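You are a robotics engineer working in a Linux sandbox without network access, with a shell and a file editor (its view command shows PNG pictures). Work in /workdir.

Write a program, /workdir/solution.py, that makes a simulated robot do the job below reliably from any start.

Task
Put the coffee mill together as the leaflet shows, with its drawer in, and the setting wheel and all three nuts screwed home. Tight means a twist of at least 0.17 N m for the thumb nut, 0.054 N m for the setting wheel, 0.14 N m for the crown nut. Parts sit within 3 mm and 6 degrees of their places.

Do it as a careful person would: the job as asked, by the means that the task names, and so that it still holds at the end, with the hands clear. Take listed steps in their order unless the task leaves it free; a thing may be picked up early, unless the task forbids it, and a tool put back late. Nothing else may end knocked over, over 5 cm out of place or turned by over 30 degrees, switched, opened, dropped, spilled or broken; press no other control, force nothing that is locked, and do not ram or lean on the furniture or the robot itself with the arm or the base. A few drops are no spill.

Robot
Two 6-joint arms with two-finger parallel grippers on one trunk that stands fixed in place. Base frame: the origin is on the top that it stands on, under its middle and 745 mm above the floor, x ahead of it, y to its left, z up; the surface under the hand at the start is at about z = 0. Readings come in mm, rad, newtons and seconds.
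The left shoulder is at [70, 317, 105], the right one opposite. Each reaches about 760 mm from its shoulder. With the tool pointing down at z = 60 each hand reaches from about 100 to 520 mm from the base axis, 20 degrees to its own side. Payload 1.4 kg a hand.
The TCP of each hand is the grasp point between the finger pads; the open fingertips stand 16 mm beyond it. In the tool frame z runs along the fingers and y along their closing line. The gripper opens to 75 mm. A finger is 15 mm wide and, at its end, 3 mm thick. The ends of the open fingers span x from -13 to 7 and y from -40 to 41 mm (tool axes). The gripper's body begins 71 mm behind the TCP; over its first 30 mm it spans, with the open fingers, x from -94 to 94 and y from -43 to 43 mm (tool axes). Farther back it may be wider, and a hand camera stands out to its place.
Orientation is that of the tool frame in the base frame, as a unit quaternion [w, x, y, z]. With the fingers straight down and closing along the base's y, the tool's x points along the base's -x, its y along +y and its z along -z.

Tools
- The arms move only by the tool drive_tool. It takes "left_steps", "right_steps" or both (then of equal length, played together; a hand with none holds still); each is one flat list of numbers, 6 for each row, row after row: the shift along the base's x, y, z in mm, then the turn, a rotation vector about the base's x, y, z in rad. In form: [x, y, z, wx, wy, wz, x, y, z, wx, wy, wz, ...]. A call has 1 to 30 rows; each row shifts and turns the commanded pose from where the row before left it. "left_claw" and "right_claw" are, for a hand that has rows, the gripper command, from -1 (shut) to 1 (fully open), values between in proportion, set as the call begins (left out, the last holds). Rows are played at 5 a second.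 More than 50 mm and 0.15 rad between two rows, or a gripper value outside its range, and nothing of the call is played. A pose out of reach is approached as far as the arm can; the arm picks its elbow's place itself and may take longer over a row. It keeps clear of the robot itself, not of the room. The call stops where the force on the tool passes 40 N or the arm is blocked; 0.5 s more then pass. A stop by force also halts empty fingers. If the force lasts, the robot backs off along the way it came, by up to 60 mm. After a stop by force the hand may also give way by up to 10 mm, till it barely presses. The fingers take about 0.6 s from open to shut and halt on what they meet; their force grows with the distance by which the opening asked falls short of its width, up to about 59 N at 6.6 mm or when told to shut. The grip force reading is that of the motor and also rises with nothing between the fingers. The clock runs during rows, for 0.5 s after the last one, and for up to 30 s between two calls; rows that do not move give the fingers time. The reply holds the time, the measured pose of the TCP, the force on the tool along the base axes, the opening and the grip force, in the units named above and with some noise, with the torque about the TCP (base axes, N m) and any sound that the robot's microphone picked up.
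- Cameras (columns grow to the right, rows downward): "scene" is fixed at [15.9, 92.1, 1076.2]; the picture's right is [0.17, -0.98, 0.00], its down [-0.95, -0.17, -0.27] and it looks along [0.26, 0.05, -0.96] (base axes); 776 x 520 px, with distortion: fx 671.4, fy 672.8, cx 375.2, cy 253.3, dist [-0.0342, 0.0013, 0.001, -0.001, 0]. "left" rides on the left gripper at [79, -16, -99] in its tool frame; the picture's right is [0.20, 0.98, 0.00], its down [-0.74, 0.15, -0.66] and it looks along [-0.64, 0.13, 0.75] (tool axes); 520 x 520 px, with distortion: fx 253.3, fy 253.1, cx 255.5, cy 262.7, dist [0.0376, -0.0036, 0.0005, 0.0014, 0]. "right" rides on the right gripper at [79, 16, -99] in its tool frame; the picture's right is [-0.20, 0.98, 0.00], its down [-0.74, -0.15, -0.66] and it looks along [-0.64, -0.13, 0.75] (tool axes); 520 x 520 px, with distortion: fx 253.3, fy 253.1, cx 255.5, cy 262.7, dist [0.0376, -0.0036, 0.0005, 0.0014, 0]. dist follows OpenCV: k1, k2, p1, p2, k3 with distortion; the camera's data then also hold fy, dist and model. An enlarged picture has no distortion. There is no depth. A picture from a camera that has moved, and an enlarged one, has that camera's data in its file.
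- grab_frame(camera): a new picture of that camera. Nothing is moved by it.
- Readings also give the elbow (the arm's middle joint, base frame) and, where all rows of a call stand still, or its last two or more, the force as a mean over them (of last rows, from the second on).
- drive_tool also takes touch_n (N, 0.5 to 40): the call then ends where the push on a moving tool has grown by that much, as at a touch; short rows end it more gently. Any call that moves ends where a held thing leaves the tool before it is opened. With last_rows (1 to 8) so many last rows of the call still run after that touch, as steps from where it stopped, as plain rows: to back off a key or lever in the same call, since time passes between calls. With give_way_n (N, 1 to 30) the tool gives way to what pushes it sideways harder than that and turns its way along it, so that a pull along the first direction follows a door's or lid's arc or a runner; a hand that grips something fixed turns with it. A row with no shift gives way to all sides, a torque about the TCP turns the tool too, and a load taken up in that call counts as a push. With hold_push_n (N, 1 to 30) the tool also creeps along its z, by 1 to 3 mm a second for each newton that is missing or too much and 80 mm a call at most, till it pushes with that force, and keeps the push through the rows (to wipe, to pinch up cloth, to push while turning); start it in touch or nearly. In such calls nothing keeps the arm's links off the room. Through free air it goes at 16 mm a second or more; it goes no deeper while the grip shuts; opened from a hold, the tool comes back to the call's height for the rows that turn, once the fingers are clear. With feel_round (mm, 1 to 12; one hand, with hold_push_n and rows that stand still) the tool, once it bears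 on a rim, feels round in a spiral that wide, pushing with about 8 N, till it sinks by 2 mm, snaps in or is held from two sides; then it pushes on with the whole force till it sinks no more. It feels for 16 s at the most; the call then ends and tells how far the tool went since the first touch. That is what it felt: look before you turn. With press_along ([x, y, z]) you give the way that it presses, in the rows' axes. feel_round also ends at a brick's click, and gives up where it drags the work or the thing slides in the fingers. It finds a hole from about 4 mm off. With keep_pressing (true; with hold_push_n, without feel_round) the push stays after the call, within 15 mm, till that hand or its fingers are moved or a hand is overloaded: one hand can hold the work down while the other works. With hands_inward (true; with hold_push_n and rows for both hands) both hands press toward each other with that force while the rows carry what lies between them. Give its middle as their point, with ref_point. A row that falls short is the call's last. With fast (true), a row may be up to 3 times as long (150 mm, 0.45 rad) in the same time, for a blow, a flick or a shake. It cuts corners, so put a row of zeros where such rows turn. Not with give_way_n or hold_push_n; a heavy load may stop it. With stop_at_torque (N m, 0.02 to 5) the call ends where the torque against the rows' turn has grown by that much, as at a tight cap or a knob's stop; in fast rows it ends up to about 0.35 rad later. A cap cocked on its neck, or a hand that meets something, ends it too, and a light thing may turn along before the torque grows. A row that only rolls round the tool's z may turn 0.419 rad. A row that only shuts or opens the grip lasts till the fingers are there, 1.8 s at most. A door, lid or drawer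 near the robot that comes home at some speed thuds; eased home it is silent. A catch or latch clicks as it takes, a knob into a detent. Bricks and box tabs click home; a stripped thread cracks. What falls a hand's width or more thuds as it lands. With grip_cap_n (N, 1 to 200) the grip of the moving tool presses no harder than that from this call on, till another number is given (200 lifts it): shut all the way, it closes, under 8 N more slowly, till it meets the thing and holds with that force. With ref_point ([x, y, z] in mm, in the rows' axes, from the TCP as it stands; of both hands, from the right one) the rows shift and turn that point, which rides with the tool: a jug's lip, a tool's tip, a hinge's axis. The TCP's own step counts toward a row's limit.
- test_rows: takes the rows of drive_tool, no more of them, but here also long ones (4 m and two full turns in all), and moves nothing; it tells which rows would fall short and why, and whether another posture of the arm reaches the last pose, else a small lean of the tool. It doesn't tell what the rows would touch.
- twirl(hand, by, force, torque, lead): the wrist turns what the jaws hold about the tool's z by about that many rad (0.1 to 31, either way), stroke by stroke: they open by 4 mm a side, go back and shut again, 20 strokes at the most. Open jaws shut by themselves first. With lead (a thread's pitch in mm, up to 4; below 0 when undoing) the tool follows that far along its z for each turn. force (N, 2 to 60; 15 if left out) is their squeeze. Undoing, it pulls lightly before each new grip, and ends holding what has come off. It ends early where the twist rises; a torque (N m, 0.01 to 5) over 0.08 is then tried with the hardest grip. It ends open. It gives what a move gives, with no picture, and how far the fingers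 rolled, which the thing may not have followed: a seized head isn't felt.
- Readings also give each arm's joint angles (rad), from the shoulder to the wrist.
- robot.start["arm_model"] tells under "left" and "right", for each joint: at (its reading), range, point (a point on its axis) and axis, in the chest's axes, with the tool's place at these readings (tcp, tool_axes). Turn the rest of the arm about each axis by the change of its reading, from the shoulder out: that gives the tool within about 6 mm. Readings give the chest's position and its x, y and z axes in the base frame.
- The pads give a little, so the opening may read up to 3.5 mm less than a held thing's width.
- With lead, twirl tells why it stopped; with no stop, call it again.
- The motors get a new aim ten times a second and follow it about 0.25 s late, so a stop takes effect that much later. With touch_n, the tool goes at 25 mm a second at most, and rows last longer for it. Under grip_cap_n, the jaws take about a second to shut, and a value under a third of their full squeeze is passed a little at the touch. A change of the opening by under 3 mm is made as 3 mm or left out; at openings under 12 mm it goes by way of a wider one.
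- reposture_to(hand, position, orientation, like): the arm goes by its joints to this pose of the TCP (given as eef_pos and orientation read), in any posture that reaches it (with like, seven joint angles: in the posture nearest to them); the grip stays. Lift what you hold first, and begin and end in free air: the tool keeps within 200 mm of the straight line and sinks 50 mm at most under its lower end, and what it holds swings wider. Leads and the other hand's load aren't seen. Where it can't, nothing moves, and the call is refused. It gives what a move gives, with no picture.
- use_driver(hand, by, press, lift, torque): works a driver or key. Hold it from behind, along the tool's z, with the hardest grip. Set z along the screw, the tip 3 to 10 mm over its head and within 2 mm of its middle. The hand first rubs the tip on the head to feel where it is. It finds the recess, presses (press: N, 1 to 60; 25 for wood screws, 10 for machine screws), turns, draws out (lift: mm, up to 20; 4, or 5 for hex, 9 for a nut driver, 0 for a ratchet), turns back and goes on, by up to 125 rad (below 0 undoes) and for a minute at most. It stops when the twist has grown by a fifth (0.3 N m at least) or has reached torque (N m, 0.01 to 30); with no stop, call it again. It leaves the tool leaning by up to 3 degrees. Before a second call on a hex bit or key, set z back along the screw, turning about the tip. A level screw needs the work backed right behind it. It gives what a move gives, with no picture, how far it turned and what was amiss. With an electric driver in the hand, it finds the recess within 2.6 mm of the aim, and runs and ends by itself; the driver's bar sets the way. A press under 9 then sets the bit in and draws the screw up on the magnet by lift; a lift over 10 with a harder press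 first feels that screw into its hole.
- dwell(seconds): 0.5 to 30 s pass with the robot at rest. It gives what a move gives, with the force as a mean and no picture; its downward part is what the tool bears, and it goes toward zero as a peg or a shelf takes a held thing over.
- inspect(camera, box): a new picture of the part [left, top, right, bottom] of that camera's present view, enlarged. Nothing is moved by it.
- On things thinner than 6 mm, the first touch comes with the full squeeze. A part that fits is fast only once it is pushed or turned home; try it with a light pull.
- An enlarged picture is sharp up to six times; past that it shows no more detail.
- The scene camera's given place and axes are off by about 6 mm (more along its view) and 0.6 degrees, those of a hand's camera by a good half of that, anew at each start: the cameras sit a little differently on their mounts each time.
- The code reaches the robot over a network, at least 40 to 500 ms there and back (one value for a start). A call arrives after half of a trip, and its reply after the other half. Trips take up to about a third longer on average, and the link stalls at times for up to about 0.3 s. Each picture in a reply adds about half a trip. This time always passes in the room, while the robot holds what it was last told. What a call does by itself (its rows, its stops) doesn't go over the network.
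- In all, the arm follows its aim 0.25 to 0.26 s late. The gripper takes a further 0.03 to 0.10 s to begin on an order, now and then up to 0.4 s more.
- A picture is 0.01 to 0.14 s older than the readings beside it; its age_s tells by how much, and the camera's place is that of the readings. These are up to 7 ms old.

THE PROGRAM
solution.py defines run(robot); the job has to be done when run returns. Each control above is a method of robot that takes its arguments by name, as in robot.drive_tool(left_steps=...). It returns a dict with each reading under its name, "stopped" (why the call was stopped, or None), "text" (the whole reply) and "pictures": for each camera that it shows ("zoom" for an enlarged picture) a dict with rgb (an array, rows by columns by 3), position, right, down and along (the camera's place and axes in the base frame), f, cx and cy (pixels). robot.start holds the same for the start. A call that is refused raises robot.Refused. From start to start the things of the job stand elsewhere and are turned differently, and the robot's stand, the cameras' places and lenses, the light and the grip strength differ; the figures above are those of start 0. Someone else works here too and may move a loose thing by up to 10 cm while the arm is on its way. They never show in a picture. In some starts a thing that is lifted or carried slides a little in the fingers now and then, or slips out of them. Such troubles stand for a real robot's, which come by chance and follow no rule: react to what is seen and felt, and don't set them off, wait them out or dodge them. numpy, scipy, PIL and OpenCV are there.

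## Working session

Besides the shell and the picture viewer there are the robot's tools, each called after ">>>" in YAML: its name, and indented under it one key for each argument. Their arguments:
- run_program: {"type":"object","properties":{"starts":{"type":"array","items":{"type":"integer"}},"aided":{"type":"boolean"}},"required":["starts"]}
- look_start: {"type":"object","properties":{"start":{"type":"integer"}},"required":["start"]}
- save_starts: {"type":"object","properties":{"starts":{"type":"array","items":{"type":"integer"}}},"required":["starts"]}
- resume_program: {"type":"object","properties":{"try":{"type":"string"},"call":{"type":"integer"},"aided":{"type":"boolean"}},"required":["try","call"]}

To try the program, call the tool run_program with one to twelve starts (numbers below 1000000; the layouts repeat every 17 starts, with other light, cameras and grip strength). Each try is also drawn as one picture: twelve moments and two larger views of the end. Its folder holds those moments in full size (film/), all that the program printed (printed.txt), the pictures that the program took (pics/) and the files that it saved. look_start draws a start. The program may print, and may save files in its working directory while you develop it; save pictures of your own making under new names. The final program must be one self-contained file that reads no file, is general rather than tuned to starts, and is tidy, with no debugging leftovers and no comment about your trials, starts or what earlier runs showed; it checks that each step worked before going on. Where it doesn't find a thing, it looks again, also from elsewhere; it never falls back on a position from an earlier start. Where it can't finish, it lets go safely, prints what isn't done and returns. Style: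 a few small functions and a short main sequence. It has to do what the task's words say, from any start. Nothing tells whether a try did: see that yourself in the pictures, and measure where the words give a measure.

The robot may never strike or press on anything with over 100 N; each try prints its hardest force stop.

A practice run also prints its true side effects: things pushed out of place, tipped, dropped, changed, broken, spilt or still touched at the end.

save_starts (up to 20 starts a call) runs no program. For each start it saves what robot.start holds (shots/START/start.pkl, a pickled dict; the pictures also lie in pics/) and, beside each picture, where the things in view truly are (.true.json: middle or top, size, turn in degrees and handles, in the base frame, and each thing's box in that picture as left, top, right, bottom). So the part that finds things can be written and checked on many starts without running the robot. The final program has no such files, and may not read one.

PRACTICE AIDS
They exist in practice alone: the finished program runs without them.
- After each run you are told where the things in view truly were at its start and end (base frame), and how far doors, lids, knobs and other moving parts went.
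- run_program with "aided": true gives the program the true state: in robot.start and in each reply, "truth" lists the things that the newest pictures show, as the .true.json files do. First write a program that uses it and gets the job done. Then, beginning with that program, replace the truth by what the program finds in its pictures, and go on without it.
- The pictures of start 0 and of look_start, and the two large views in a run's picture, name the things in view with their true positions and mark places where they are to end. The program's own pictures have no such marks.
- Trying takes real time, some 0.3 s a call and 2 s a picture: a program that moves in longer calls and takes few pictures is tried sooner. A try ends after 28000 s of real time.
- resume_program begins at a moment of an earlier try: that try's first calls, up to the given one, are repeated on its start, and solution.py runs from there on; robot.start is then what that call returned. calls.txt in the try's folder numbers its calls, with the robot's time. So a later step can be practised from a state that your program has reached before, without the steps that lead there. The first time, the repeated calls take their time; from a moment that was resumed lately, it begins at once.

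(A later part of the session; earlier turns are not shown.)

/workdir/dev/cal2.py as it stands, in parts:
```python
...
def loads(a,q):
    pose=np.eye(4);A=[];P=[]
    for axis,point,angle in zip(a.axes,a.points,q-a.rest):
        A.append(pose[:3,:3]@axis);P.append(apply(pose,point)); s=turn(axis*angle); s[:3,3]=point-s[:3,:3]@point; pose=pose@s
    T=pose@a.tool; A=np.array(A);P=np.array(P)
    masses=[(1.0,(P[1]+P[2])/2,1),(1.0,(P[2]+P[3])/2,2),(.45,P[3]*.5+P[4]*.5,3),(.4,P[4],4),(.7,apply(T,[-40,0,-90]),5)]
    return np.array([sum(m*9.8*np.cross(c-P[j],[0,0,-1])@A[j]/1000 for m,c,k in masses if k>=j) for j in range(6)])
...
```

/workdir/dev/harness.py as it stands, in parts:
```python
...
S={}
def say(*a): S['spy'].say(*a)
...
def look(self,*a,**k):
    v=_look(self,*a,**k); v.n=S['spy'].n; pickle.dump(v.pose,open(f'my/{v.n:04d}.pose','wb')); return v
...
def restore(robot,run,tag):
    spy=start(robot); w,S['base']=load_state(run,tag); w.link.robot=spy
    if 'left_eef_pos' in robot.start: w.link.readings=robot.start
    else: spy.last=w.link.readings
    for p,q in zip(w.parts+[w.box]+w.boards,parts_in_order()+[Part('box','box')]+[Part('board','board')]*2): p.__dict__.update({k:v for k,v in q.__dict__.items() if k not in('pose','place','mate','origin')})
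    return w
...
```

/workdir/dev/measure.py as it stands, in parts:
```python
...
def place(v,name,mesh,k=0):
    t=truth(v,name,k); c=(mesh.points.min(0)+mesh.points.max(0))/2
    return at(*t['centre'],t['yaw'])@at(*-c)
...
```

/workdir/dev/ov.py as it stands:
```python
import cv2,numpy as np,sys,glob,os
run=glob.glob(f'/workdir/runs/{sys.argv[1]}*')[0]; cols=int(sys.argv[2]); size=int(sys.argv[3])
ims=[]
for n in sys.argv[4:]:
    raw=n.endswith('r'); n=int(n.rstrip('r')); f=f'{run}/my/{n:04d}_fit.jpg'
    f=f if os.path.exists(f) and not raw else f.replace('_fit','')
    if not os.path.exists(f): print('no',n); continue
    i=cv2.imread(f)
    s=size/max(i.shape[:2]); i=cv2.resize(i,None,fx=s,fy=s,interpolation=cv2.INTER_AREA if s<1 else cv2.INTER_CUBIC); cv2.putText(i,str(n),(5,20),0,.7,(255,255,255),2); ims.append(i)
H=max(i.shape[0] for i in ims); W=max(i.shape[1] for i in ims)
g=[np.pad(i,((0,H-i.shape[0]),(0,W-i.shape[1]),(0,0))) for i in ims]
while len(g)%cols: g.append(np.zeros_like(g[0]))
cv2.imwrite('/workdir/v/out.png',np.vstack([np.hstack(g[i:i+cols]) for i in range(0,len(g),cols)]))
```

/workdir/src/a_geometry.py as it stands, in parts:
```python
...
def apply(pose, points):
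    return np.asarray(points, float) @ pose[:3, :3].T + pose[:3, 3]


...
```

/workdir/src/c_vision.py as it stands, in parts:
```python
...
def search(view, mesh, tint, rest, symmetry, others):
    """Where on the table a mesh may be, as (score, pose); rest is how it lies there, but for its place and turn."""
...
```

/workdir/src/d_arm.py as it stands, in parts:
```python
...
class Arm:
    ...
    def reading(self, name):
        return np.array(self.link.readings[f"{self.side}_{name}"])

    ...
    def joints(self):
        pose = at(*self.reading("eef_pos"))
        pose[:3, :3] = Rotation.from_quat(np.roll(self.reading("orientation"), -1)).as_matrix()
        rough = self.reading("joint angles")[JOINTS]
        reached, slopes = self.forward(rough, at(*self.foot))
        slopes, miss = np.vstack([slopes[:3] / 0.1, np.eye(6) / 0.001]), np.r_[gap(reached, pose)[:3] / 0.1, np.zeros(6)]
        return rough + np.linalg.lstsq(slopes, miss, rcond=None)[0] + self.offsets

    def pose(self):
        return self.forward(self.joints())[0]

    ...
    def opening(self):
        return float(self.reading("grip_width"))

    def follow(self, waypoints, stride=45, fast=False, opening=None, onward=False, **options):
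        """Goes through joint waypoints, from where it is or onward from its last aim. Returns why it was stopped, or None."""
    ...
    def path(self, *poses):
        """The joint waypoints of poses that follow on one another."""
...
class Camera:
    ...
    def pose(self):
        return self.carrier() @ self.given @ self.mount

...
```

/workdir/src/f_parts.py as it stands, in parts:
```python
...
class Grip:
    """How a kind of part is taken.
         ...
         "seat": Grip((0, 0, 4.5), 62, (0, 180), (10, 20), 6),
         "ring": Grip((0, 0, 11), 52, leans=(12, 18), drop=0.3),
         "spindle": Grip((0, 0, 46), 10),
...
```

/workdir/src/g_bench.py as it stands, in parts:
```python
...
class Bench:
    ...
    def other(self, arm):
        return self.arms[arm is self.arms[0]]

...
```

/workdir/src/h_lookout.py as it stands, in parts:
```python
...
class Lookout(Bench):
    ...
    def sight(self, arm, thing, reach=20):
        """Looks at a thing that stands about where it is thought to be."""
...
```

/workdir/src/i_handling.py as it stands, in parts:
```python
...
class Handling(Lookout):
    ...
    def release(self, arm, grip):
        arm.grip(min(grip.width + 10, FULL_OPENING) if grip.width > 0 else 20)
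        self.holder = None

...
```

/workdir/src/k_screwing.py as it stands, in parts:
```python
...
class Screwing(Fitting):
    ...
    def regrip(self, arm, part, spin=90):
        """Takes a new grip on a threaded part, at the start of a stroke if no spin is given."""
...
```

```bash
cd /workdir; cat > dev/rel2.py <<'EOF'
import sys,json,glob,re
wrap=lambda a:(a+180)%360-180
name=sys.argv[2] if len(sys.argv)>2 else 'crown nut'
for d in sorted(glob.glob(f'/workdir/runs/{sys.argv[1]}*')):
    o=open(d+'/out.txt').read(); m=re.search(r'\[(\d+) .*== '+name+r'[\s\S]*?\[(\d+) .*tighten True',o)
    if not m: continue
    out=[]; end=int(m[2]); ref=None
    L=[json.loads(l) for l in open(d+'/log.jsonl')]
    for l in L[end-32:]:
        T={t['name']:t for t in l['r'].get('truth') or []}
        if 'burr spindle' in T and name in T:
            y=wrap(T[name]['yaw']-T['burr spindle']['yaw']); k=l['args']; h='left' if 'left_steps' in k else 'right'
            rot=sum(k.get(h+'_steps',[0]*6)[5::6])
            if l['n']<=end and l['name']=='drive_tool' and rot<-.03 or l['n']==end or l['n']>end and abs(wrap(y-out[-1][1]))>0:
                out.append((l['n']-end,y,l['r'].get(h+'_force',[0]*3)[2],l['r'].get(h+'_wrist_torque',[0]*3)[2]))
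    print(d[-7:],' '.join(f"{n}:{wrap(y-out[-1][1]):.0f}({f:.0f},{t:.2f})" if n<=0 else f"{n}:{wrap(y-out[-1][1]):.0f}" for n,y,f,t in out[:24]))
EOF
python dev/rel2.py 048; python dev/rel2.py 046;  python dev/rel2.py 04[68] "setting wheel"
```

```text
tart120 -28:-2(7,0.09) -23:-1(6,0.07) -18:0(7,0.07) -6:2(32,0.18) -4:1(32,0.21) -2:1(34,0.23) -1:0(32,0.21) 0:0(0,-0.09)
tart125 -30:5(5,0.02) -23:10(6,0.07) -17:4(6,0.06) -6:2(30,0.20) -3:1(34,0.20) -2:0(33,0.20) -1:1(31,0.20) 0:0(-1,-0.04)
tart119 -31:-134(5,0.03) -25:166(3,0.05) -20:18(6,0.03) -8:9(32,0.14) -7:5(29,0.21) -5:4(32,0.13) -3:1(29,0.25) -1:0(34,0.18) 0:0(-4,-0.02)
tart121 -29:-1(5,0.06) -22:-1(8,0.04) -8:-1(30,0.14) -6:-1(25,0.14) -4:0(30,0.24) -3:-1(29,0.20) -2:-1(30,0.15) -1:-1(29,0.18) 0:-1(-6,-0.02) 11:0
tart122 -30:0(3,0.08) -25:-2(4,0.09) -20:-2(6,0.14) -8:-2(31,0.18) -5:-4(31,0.20) -3:-5(31,0.18) -1:-6(34,0.23) 0:0(-4,-0.05)
tart126 -28:-11(4,0.06) -23:-12(4,0.11) -18:-13(5,0.10) -5:-3(31,0.16) -3:-3(33,0.24) -2:-3(33,0.24) -1:-3(29,0.20) 0:-1(0,-0.01) 1:-2 12:0 17:-1 18:0
tart133 -27:3(6,0.02) -18:3(7,0.09) -6:2(27,0.16) -4:2(32,0.19) -3:1(31,0.22) -1:0(32,0.32) 0:1(-0,-0.07) 1:0
tart119 -31:13(4,0.08) -26:8(3,0.05) -19:7(8,0.10) -8:0(22,0.11) -4:0(24,0.12) -1:0(24,0.20) 0:0(-0,-0.04) 80:1 81:0 88:1 89:0 103:1 105:0 109:1 111:0 117:1 120:0 121:1 122:0 128:1 129:0 134:1 138:0 139:1
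tart121 -31:77(6,0.07) -26:15(4,0.04) -21:14(6,0.03) -16:12(5,0.07) -4:5(24,0.10) -3:-2(23,0.11) -1:-1(23,0.14) 0:0(-1,-0.01) 1:-1 107:0 108:-1 111:0 112:-1 133:0 134:-1 139:0 143:-1 147:0 148:-1 173:0 176:-1 180:0 181:-1 195:0
tart122 -26:9(6,0.07) -21:9(3,0.09) -16:8(4,0.08) -5:0(24,0.16) -4:0(22,0.05) -1:0(23,0.12) 0:0(-4,-0.04) 14:1 40:0 121:1 122:0 123:1 127:0 142:1 143:0 189:1 191:0 195:1 196:0
tart125 -29:10(6,0.07) -23:10(4,0.11) -18:10(6,0.07) -4:5(25,0.07) -3:0(24,0.12) -1:0(24,0.19) 0:0(1,-0.02) 8:1 45:0 48:1 53:0 54:1 63:0 64:1 74:0 75:1 304:0
tart126 -29:14(6,0.06) -22:14(7,0.10) -16:14(4,0.06) -4:10(22,0.10) -2:-1(25,0.13) -1:0(24,0.12) 0:0(0,-0.04) 169:-1 170:0
tart133 -30:86(6,0.03) -25:12(6,0.09) -20:12(6,0.10) -12:11(4,0.06) -2:0(24,0.18) -1:0(22,0.24) 0:0(-0,-0.02) 8:1 46:0 78:1 80:0 88:1 94:0 116:1 120:0 133:1 134:0 138:1 139:0 144:1 151:0 152:1 156:0 157:1
tart120 -29:17(4,0.10) -24:9(7,0.06) -19:10(4,0.07) -5:4(22,0.08) -2:0(25,0.13) -1:0(24,0.17) 0:0(0,-0.03) 71:1 74:0 82:1 83:0 88:1 91:0 93:1 96:0 103:1 108:0 111:1 115:0 119:1 121:0 126:1 127:0 129:1
tart125 -27:15(4,0.05) -22:15(6,0.10) -17:15(5,0.09) -4:4(24,0.05) -3:0(23,0.13) -1:0(23,0.21) 0:0(0,-0.04) 92:-1 93:0 100:-1 101:0 107:-1 109:0 110:-1 111:0 114:-1 116:0 120:-1 121:0 140:-1 141:0 146:-1 152:0 171:-1
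```

```bash
cd /workdir; ls -d runs/04[0-5]*; cat > dev/rel3.py <<'EOF'
import sys,json,glob,re,numpy as np
wrap=lambda a:(a+180)%360-180
d=glob.glob(f'/workdir/runs/{sys.argv[1]}*')[0]; a,b=int(sys.argv[2]),int(sys.argv[3])
for l in open(d+'/log.jsonl'):
    l=json.loads(l); T={t['name']:t for t in l['r'].get('truth') or []}
    if a<=l['n']<=b and l['name']=='drive_tool' and 'burr spindle' in T and 'crown nut' in T:
        k=l['args']; h='left' if 'left_steps' in k else 'right'; r=l['r']
        rot=np.degrees(sum(k.get(h+'_steps',[0]*6)[5::6])); s=T['burr spindle']; c=T['crown nut']; kr=T.get('mill crank',{})
        if abs(rot)>1 and r[h+'_grip_width']<24 or len(sys.argv)>4: print(l['n'],f"rot {rot:.0f} crown {c['yaw']} spindle {s['yaw']} rel {wrap(c['yaw']-s['yaw']):.0f} crank-sp {wrap(kr.get('yaw',0)-s['yaw']):.0f} z {c['foot_top_z']} {kr.get('foot_top_z')} {s['foot_top_z']} tilt {c['tilt']} {s['tilt']} F {r[h+'_force'][2]} T {r[h+'_wrist_torque'][2]} w {r[h+'_grip_width']}",{x:y for x,y in k.items() if 'steps' not in x and 'claw' not in x})
EOF
python dev/rel3.py 043 0 2000 | tail -42; echo; python dev/rel3.py 046_start126 920 1010
```

```text
runs/040_start9
runs/041_start9
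runs/042_start9
runs/043_start9
runs/044_start103
runs/044_start106
runs/044_start112
runs/044_start115
runs/045_start9
7 rot -13 crown -99.0 spindle -91.0 rel -8 crank-sp -86 z [152.0, 169.0] [143.0, 179.0] [59.0, 163.0] tilt 1 1 F 5.6 T 0.02 w 19.4 {}
9 rot -13 crown -112.0 spindle -104.0 rel -8 crank-sp -86 z [152.0, 169.0] [143.0, 179.0] [59.0, 162.0] tilt 0 0 F 7.6 T 0.07 w 19.4 {}
13 rot -13 crown -124.0 spindle -113.0 rel -11 crank-sp -86 z [152.0, 169.0] [143.0, 180.0] [59.0, 163.0] tilt 1 1 F 12.2 T 0.07 w 19.4 {}
15 rot -13 crown -137.0 spindle -126.0 rel -11 crank-sp -86 z [152.0, 169.0] [143.0, 179.0] [59.0, 163.0] tilt 1 1 F 13.1 T 0.06 w 19.4 {}
20 rot -13 crown -148.0 spindle -133.0 rel -15 crank-sp -86 z [152.0, 169.0] [142.0, 180.0] [59.0, 163.0] tilt 1 1 F 19.2 T 0.16 w 19.4 {}
22 rot -13 crown -161.0 spindle -146.0 rel -15 crank-sp -86 z [152.0, 169.0] [142.0, 180.0] [59.0, 162.0] tilt 1 1 F 17.8 T 0.1 w 19.4 {}
26 rot -13 crown -173.0 spindle -155.0 rel -18 crank-sp -86 z [152.0, 169.0] [142.0, 180.0] [59.0, 163.0] tilt 1 1 F 26.0 T 0.15 w 19.4 {}
28 rot -13 crown 175.0 spindle -160.0 rel -25 crank-sp -86 z [152.0, 169.0] [142.0, 181.0] [59.0, 163.0] tilt 1 1 F 24.7 T 0.12 w 19.4 {}
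31 rot -13 crown 165.0 spindle -163.0 rel -32 crank-sp -86 z [152.0, 169.0] [142.0, 181.0] [59.0, 163.0] tilt 1 1 F 33.2 T 0.29 w 19.5 {}
33 rot -13 crown 152.0 spindle -174.0 rel -34 crank-sp -86 z [152.0, 169.0] [142.0, 180.0] [59.0, 163.0] tilt 1 1 F 34.0 T 0.24 w 19.5 {}
35 rot 6 crown 152.0 spindle -174.0 rel -34 crank-sp -86 z [152.0, 170.0] [142.0, 181.0] [59.0, 163.0] tilt 2 2 F 0.5 T -0.03 w 19.4 {}

924 rot -150 crown -106.0 spindle 169.0 rel 85 crank-sp 92 z [155.0, 172.0] [142.0, 180.0] [59.0, 163.0] tilt 1 1 F 3.6 T 0.08 w 20.4 {'stop_at_torque': 0.25}
929 rot -150 crown 104.0 spindle 167.0 rel -63 crank-sp 92 z [154.0, 172.0] [143.0, 180.0] [59.0, 163.0] tilt 1 1 F 4.4 T 0.06 w 20.7 {'stop_at_torque': 0.25}
935 rot -150 crown -48.0 spindle 163.0 rel 149 crank-sp 92 z [154.0, 171.0] [142.0, 180.0] [59.0, 163.0] tilt 1 1 F 5.4 T 0.07 w 19.5 {'stop_at_torque': 0.25}
940 rot -150 crown 165.0 spindle 161.0 rel 4 crank-sp 92 z [153.0, 171.0] [142.0, 180.0] [59.0, 163.0] tilt 1 1 F 4.6 T 0.03 w 20.4 {'stop_at_torque': 0.25}
945 rot -150 crown 15.0 spindle 159.0 rel -144 crank-sp 93 z [153.0, 171.0] [142.0, 180.0] [59.0, 163.0] tilt 1 1 F 4.5 T 0.05 w 20.7 {'stop_at_torque': 0.25}
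952 rot -150 crown -138.0 spindle 157.0 rel 65 crank-sp 92 z [153.0, 170.0] [142.0, 180.0] [59.0, 163.0] tilt 1 1 F 3.4 T 0.05 w 19.5 {'stop_at_torque': 0.25}
957 rot -150 crown 84.0 spindle 155.0 rel -71 crank-sp 92 z [152.0, 170.0] [142.0, 180.0] [59.0, 163.0] tilt 1 1 F 3.9 T 0.04 w 19.5 {'stop_at_torque': 0.25}
962 rot -150 crown -63.0 spindle 148.0 rel 149 crank-sp 92 z [152.0, 169.0] [142.0, 180.0] [59.0, 163.0] tilt 1 1 F 3.6 T 0.06 w 20.4 {'stop_at_torque': 0.25}
967 rot -150 crown 146.0 spindle -2.0 rel 148 crank-sp 92 z [152.0, 169.0] [143.0, 180.0] [59.0, 163.0] tilt 1 1 F 3.6 T 0.11 w 20.4 {'stop_at_torque': 0.25}
972 rot -150 crown -4.0 spindle -151.0 rel 147 crank-sp 92 z [152.0, 169.0] [143.0, 180.0] [59.0, 163.0] tilt 1 1 F 5.1 T 0.1 w 19.2 {'stop_at_torque': 0.25}
985 rot -10 crown -1.0 spindle -158.0 rel 157 crank-sp 90 z [152.0, 169.0] [142.0, 180.0] [59.0, 163.0] tilt 1 1 F 30.7 T 0.16 w 19.8 {}
987 rot -10 crown -11.0 spindle -168.0 rel 157 crank-sp 91 z [152.0, 169.0] [142.0, 180.0] [59.0, 163.0] tilt 1 1 F 33.3 T 0.24 w 19.8 {}
988 rot -10 crown -21.0 spindle -178.0 rel 157 crank-sp 91 z [152.0, 169.0] [143.0, 179.0] [59.0, 162.0] tilt 0 0 F 32.8 T 0.24 w 19.8 {}
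989 rot -10 crown -30.0 spindle 173.0 rel 157 crank-sp 91 z [152.0, 169.0] [143.0, 179.0] [59.0, 162.0] tilt 0 0 F 28.8 T 0.2 w 19.5 {}
990 rot 5 crown -24.0 spindle 177.0 rel 159 crank-sp 91 z [152.0, 170.0] [141.0, 181.0] [59.0, 163.0] tilt 2 2 F 0.1 T -0.01 w 19.5 {}
1002 rot 13 crown -12.0 spindle -172.0 rel 160 crank-sp 90 z [152.0, 169.0] [143.0, 180.0] [59.0, 163.0] tilt 1 1 F 1.2 T -0.04 w 19.5 {}
1008 rot 3 crown -10.0 spindle -170.0 rel 160 crank-sp 90 z [152.0, 169.0] [143.0, 180.0] [59.0, 163.0] tilt 1 1 F 0.3 T -0.01 w 19.5 {}
```

```bash
cd /workdir; python - <<'EOF'
import re
s=open('src/f_parts.py').read()
s=s.replace('"ring": Grip((0, 0, 11), 52, leans=(12, 18), drop=0.3)','"ring": Grip((0, 0, 14), 52, leans=(12, 18), drop=0.3)')
open('src/f_parts.py','w').write(s)
EOF
cat > solution.py <<'EOF'
import os; os.environ['OPENBLAS_NUM_THREADS']='1'
import sys; sys.path.insert(0,'/workdir/dev')
from harness import *
cv2.setNumThreads(1)
def rel(arm):
    T={t['name']:t for t in S['spy'].truth}
    if 'crown nut' not in T or 'burr spindle' not in T: return None
    c,s=T['crown nut'],T['burr spindle']
    return f"crown {c['yaw']} sp {s['yaw']} rel {wrap(c['yaw']-s['yaw'])} tilt {s['tilt']} z {arm.pose()[2,3]:.1f} F {arm.reading('force')} T {arm.reading('wrist_torque')[2]} w {arm.opening()}"
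def shot(w,arm): return w.cameras[w.other(arm)].look(apply(w.box.pose,[[0,0,140],[0,0,175]]),18).n
def trial(w,arm,p,dz,press):
    p.place[2,3]=151.4+dz
    w.regrip(arm,p,40); say('grip',dz,rel(arm),shot(w,arm))
    start=arm.pose(); arm.aimed=arm.joints(); push=0
    for angle in range(0,51,10):
        while push<70 and (lack:=press-arm.reading('force')[2])>0:
            push+=np.clip(lack,2,12); arm.follow(w.arc(arm,p,start,[angle],push),stride=5,onward=True)
            if not angle: say('  push',round(push),rel(arm))
        if not angle: say('  pressed',shot(w,arm))
        arm.follow(w.arc(arm,p,start,angle+10-np.array([2,1,0])*10/3,push),onward=True); say('  turn',angle+10,rel(arm))
    say('  end',shot(w,arm))
    arm.follow(w.arc(arm,p,start,[55]),stride=10,onward=True); say('  up',rel(arm)); w.release(arm,p.grip); say('  open',rel(arm))
def run(robot):
    w=restore(robot,'048_start125','crown_nut'); arm=w.arms[0]; p=w.parts[-1]
    try:
        w.sight(w.other(arm),w.box); say(rel(arm))
        trial(w,arm,p,-0.6,32)
        trial(w,arm,p,3.5,32)
        trial(w,arm,p,3.5,20)
    except Exception: say(traceback.format_exc())
EOF
grep -n "saved crown" runs/048_start125/fits.txt
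```

```text
837:[1165] saved crown_nut call 1165
```

>>> resume_program:
  try: "048_start125"
  call: 1165
  aided: true

```text
start 125: the program ran to its end; ended at 1823 s after 79 calls; force stops 0; side effects: none; picture: runs/049_start125/film.png
truly, at the start (base frame, mm): mill box middle [377.0, 183.0, 69.0], turned -96.0 degrees; grounds drawer middle [283.0, 522.0, 29.0], turned -94.0 degrees; burr seat middle [280.0, 388.0, 21.0], turned -4.0 degrees; burr ring middle [418.0, 446.0, 18.0], turned -94.0 degrees; burr spindle middle [417.0, 370.0, 64.0], turned -94.0 degrees; bean hopper middle [421.0, -191.0, 24.0], turned -88.0 degrees; brass pillar middle [430.0, 548.0, 33.0], turned -94.0 degrees; brass pillar middle [427.0, 502.0, 33.0], turned -94.0 degrees; bearing bridge middle [389.0, -102.0, 19.0], turned 2.0 degrees; thrust washer middle [254.0, -106.0, 18.0], turned -88.0 degrees; mill crank middle [326.0, -41.0, 34.0], turned 2.0 degrees; thumb nut middle [241.0, -166.0, 14.0], turned -88.0 degrees; thumb nut middle [242.0, -221.0, 14.0], turned -88.0 degrees; setting wheel middle [305.0, -159.0, 13.0], turned -88.0 degrees; crown nut middle [307.0, -219.0, 17.0], turned -88.0 degrees; crank board middle [340.0, -128.0, 8.0], turned -88.0 degrees
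truly, at the end (base frame, mm): mill box middle [231.0, 88.0, 69.0], turned -92.0 degrees; grounds drawer middle [217.0, 89.0, 31.0], turned -92.0 degrees; burr seat middle [240.0, 89.0, 66.0], turned -92.0 degrees; burr ring middle [240.0, 88.0, 77.0], turned -148.0 degrees; burr spindle middle [239.0, 89.0, 111.0], turned 49.0 degrees; bean hopper middle [240.0, 89.0, 97.0], turned -91.0 degrees; brass pillar middle [241.0, 138.0, 92.0], turned -175.0 degrees; brass pillar middle [238.0, 38.0, 92.0], turned 177.0 degrees; bearing bridge middle [239.0, 88.0, 120.0], turned -92.0 degrees; thrust washer middle [239.0, 89.0, 125.0], turned -73.0 degrees; mill crank middle [225.0, 103.0, 161.0], turned 136.0 degrees; thumb nut middle [238.0, 38.0, 129.0], turned -54.0 degrees; thumb nut middle [242.0, 138.0, 129.0], turned -32.0 degrees; setting wheel middle [239.0, 89.0, 133.0], turned 160.0 degrees; crown nut middle [239.0, 89.0, 160.0], turned -134.0 degrees; crank board middle [342.0, -127.0, 8.0], turned -89.0 degrees
```

```bash
cd /workdir; cat runs/049*/out.txt | cut -c1-200
```

```text
[1 t=1744] crown 2.0 sp -179.0 rel -179.0 tilt 0 z 171.0 F [ 0.8 -0.9  0.5] T -0.03 w 30.7
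[7 t=1750] grip -0.6 crown 2.0 sp 177.0 rel -175.0 tilt 0 z 168.8 F [-1.2  0.9  0. ] T -0.02 w 20.4 7
[8 t=1752]   push 12 crown 2.0 sp 177.0 rel -175.0 tilt 0 z 168.2 F [-0.6 -1.5  9. ] T 0.03 w 20.4
[9 t=1753]   push 24 crown 3.0 sp 177.0 rel -174.0 tilt 0 z 167.3 F [-2.3  1.3 13.4] T 0.06 w 20.2
[10 t=1754]   push 36 crown 5.0 sp 177.0 rel -172.0 tilt 0 z 164.5 F [-4.2  2.5 19.8] T 0.02 w 20.2
[11 t=1756]   push 48 crown 6.0 sp 177.0 rel -171.0 tilt 0 z 162.1 F [-4.8  2.7 24.9] T 0.05 w 19.9
[12 t=1756]   push 55 crown 6.0 sp 177.0 rel -171.0 tilt 0 z 160.6 F [-7.4  4.2 29.1] T 0.06 w 20.2
[13 t=1757]   push 58 crown 7.0 sp 177.0 rel -170.0 tilt 0 z 160.5 F [-7.2  4.8 31. ] T 0.07 w 20.2
[14 t=1758]   push 60 crown 7.0 sp 177.0 rel -170.0 tilt 0 z 160.2 F [-7.3  4.7 31.4] T 0.09 w 20.2
[15 t=1759]   push 62 crown 7.0 sp 177.0 rel -170.0 tilt 0 z 160.1 F [-8.1  5.  34. ] T 0.09 w 20.2
[16 t=1759]   pressed 16
[17 t=1760]   turn 10 crown -1.0 sp 169.0 rel -170.0 tilt 0 z 159.6 F [-10.    6.9  30.2] T 0.28 w 19.9
[19 t=1762]   turn 20 crown -10.0 sp 160.0 rel -170.0 tilt 0 z 159.4 F [-9.6  6.2 31.7] T 0.25 w 19.9
[21 t=1764]   turn 30 crown -19.0 sp 150.0 rel -169.0 tilt 1 z 159.2 F [-9.3  7.1 34. ] T 0.26 w 19.9
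[22 t=1766]   turn 40 crown -28.0 sp 142.0 rel -170.0 tilt 1 z 159.2 F [-8.1 10.1 33.6] T 0.24 w 19.9
[23 t=1767]   turn 50 crown -37.0 sp 132.0 rel -169.0 tilt 1 z 158.9 F [-8.2 10.5 32.1] T 0.25 w 19.9
[24 t=1768]   turn 60 crown -47.0 sp 123.0 rel -170.0 tilt 2 z 158.9 F [-8.  11.7 30. ] T 0.27 w 19.9
[25 t=1768]   end 25
[26 t=1770]   up crown -45.0 sp 120.0 rel -165.0 tilt 2 z 166.3 F [-1.   2.2  0.5] T -0.01 w 19.7
[27 t=1771]   open crown -45.0 sp 120.0 rel -165.0 tilt 0 z 166.4 F [ 0.1  0.  -0.9] T -0.03 w 30.7
[33 t=1777] grip 3.5 crown -45.0 sp 120.0 rel -165.0 tilt 0 z 172.4 F [-0.4  1.2 -1.4] T 0.0 w 20.4 33
[34 t=1778]   push 12 crown -45.0 sp 120.0 rel -165.0 tilt 0 z 172.0 F [ 0.2 -0.1  9. ] T 0.02 w 20.4
[35 t=1780]   push 24 crown -44.0 sp 120.0 rel -164.0 tilt 1 z 171.2 F [-1.2  1.2 13.6] T 0.02 w 20.4
[36 t=1781]   push 36 crown -42.0 sp 121.0 rel -163.0 tilt 0 z 168.8 F [-3.6  3.2 19.1] T 0.0 w 20.2
[37 t=1782]   push 48 crown -35.0 sp 122.0 rel -157.0 tilt 0 z 166.1 F [-4.4  4.5 24.8] T 0.06 w 19.5
[38 t=1783]   push 55 crown -35.0 sp 122.0 rel -157.0 tilt 0 z 164.3 F [-6.5  4.7 28.8] T 0.06 w 19.5
[39 t=1784]   push 58 crown -35.0 sp 122.0 rel -157.0 tilt 0 z 164.0 F [-7.4  4.9 31. ] T 0.07 w 19.5
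[40 t=1785]   push 60 crown -35.0 sp 122.0 rel -157.0 tilt 0 z 163.8 F [-7.1  5.6 31.3] T 0.05 w 19.5
[41 t=1786]   push 62 crown -35.0 sp 122.0 rel -157.0 tilt 0 z 163.7 F [-7.9  5.2 32.4] T 0.06 w 19.5
[42 t=1786]   pressed 42
[43 t=1787]   turn 10 crown -45.0 sp 122.0 rel -167.0 tilt 0 z 163.2 F [-7.9  5.6 32.2] T 0.11 w 19.5
[44 t=1788]   turn 20 crown -53.0 sp 121.0 rel -174.0 tilt 0 z 162.9 F [-8.6  7.2 30.9] T 0.17 w 19.3
[46 t=1790]   turn 30 crown -62.0 sp 113.0 rel -175.0 tilt 1 z 162.6 F [-8.7  7.7 31.5] T 0.21 w 19.3
[48 t=1792]   turn 40 crown -71.0 sp 105.0 rel -176.0 tilt 1 z 162.4 F [-8.4  8.9 31.4] T 0.16 w 19.3
[50 t=1794]   turn 50 crown -80.0 sp 97.0 rel -177.0 tilt 1 z 162.2 F [-8.2  9.1 34.7] T 0.25 w 19.3
[51 t=1795]   turn 60 crown -88.0 sp 89.0 rel -177.0 tilt 2 z 162.0 F [-8.  12.4 31.1] T 0.24 w 19.3
[52 t=1795]   end 52
[53 t=1797]   up crown -88.0 sp 89.0 rel -177.0 tilt 2 z 169.8 F [-0.2  2.2  0.8] T -0.05 w 19.3
[54 t=1798]   open crown -88.0 sp 89.0 rel -177.0 tilt 0 z 169.7 F [0.3 0.4 0.3] T -0.01 w 31.3
[60 t=1805] grip 3.5 crown -88.0 sp 89.0 rel -177.0 tilt 0 z 173.4 F [0.1 1.6 0.8] T -0.05 w 20.2 60
[61 t=1806]   push 12 crown -88.0 sp 90.0 rel -178.0 tilt 0 z 172.7 F [ 0.9 -0.1  7.7] T -0.03 w 20.2
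[62 t=1807]   push 24 crown -83.0 sp 94.0 rel -177.0 tilt 0 z 171.9 F [-1.7  0.9 12.7] T -0.04 w 19.7
[63 t=1808]   push 31 crown -82.0 sp 94.0 rel -176.0 tilt 0 z 171.5 F [-2.7  2.1 17.1] T -0.01 w 19.5
[64 t=1809]   push 34 crown -82.0 sp 95.0 rel -177.0 tilt 0 z 171.0 F [-2.8  2.6 19.8] T -0.07 w 19.5
[65 t=1810]   push 36 crown -82.0 sp 95.0 rel -177.0 tilt 0 z 169.9 F [-3.6  1.8 19.7] T -0.07 w 19.5
[66 t=1810]   push 38 crown -82.0 sp 95.0 rel -177.0 tilt 0 z 168.7 F [-2.3  2.3 20. ] T -0.05 w 19.5
[67 t=1810]   pressed 67
[68 t=1812]   turn 10 crown -88.0 sp 92.0 rel -180.0 tilt 0 z 168.4 F [-4.3  1.9 19. ] T 0.16 w 19.3
[71 t=1815]   turn 20 crown -98.0 sp 83.0 rel 179.0 tilt 0 z 167.5 F [-4.9  2.7 21.7] T 0.23 w 19.3
[72 t=1816]   turn 30 crown -107.0 sp 74.0 rel 179.0 tilt 0 z 167.4 F [-6.1  3.9 19.2] T 0.2 w 19.3
[74 t=1818]   turn 40 crown -116.0 sp 66.0 rel 178.0 tilt 1 z 167.2 F [-4.7  5.8 20.7] T 0.11 w 19.3
[75 t=1819]   turn 50 crown -126.0 sp 57.0 rel 177.0 tilt 1 z 167.1 F [-4.6  6.5 22.1] T 0.16 w 19.3
[76 t=1820]   turn 60 crown -135.0 sp 48.0 rel 177.0 tilt 1 z 167.0 F [-5.2  6.  20.9] T 0.21 w 19.3
[77 t=1820]   end 77
[78 t=1822]   up crown -134.0 sp 49.0 rel 177.0 tilt 1 z 171.6 F [-1.2  3.3 -0.5] T -0.05 w 19.3
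[79 t=1823]   open crown -134.0 sp 49.0 rel 177.0 tilt 0 z 172.2 F [-0.5  1.8 -1.1] T -0.02 w 31.3
```

```bash
cd /workdir; python dev/ov.py 049 3 520 7r 16r 25r 33r 42r 52r
```

```text
(no output)
```

View /workdir/v/out.png

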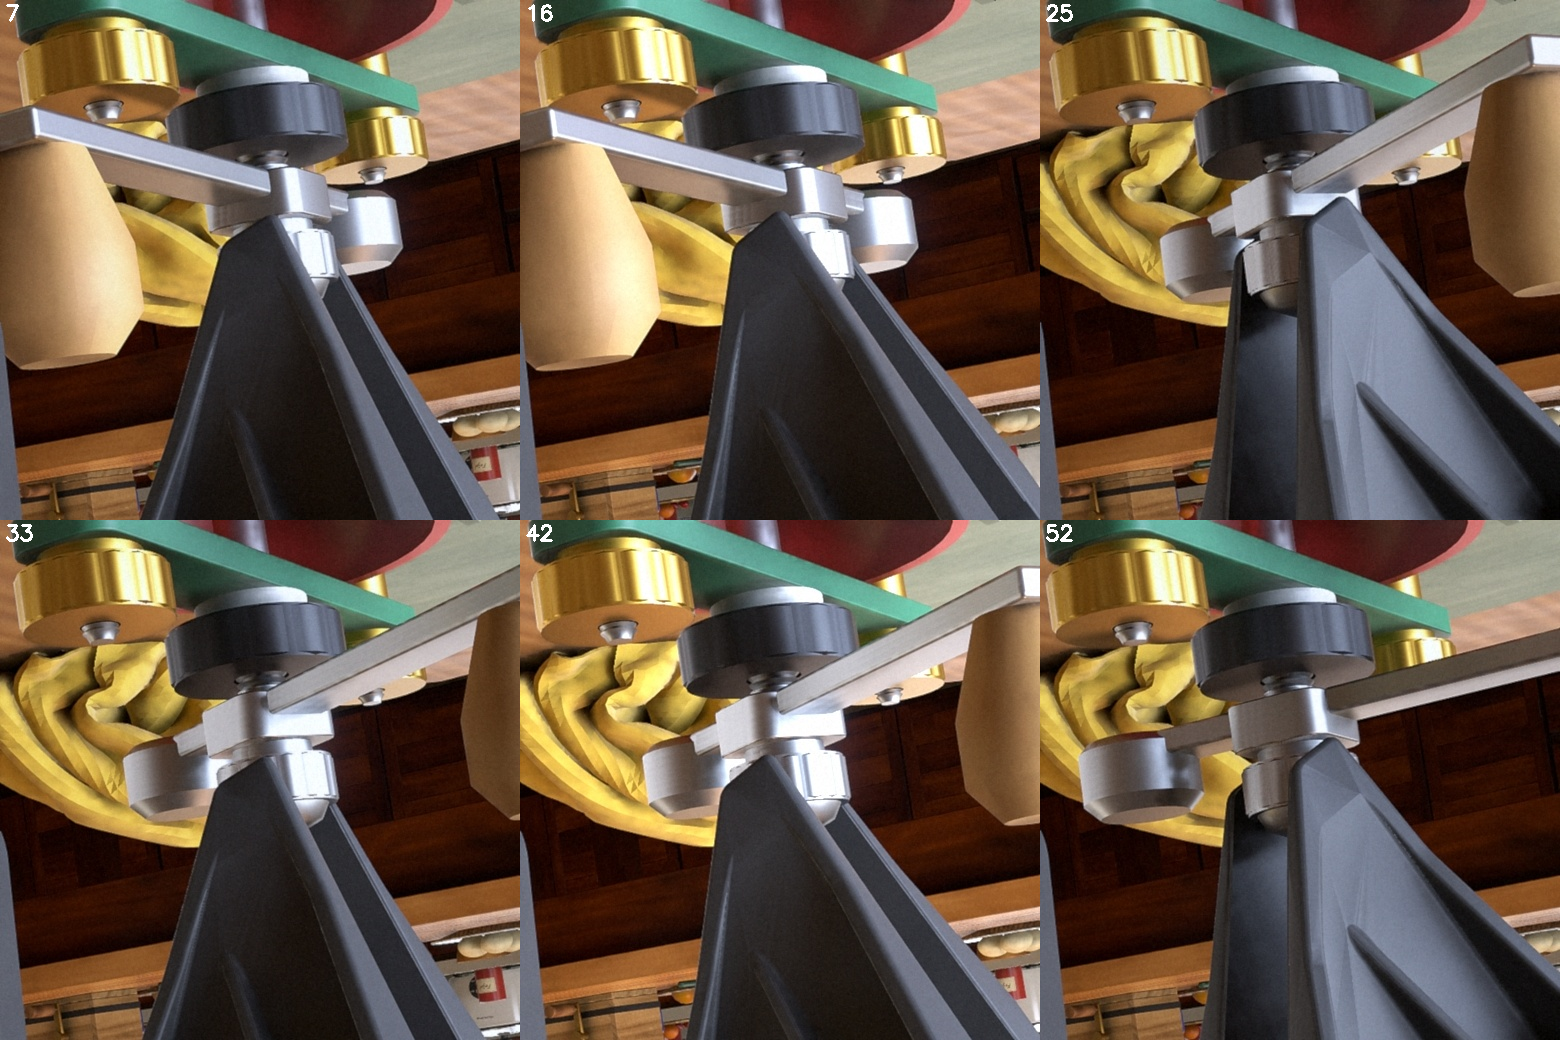

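```bash
cd /workdir && ls && wc -l src/*.py && cat build.sh
```

```text
build.sh
dev
k1.py
lay.py
mont.py
old
pics
runs
shots
solution.py
src
start0
tab.py
v
  166 src/a_geometry.py
   92 src/b_models.py
  254 src/c_vision.py
  268 src/d_arm.py
   59 src/e_calibration.py
  100 src/f_parts.py
   90 src/g_bench.py
  155 src/h_lookout.py
  138 src/i_handling.py
  271 src/j_fitting.py
  122 src/k_screwing.py
  156 src/l_workshop.py
   16 src/m_main.py
 1887 total
#!/bin/sh
# build.sh final|dev: writes solution.py
cd /workdir
if [ "$1" = final ]; then cat src/*.py > solution.py; else cp dev/dev_solution.py solution.py; fi
```

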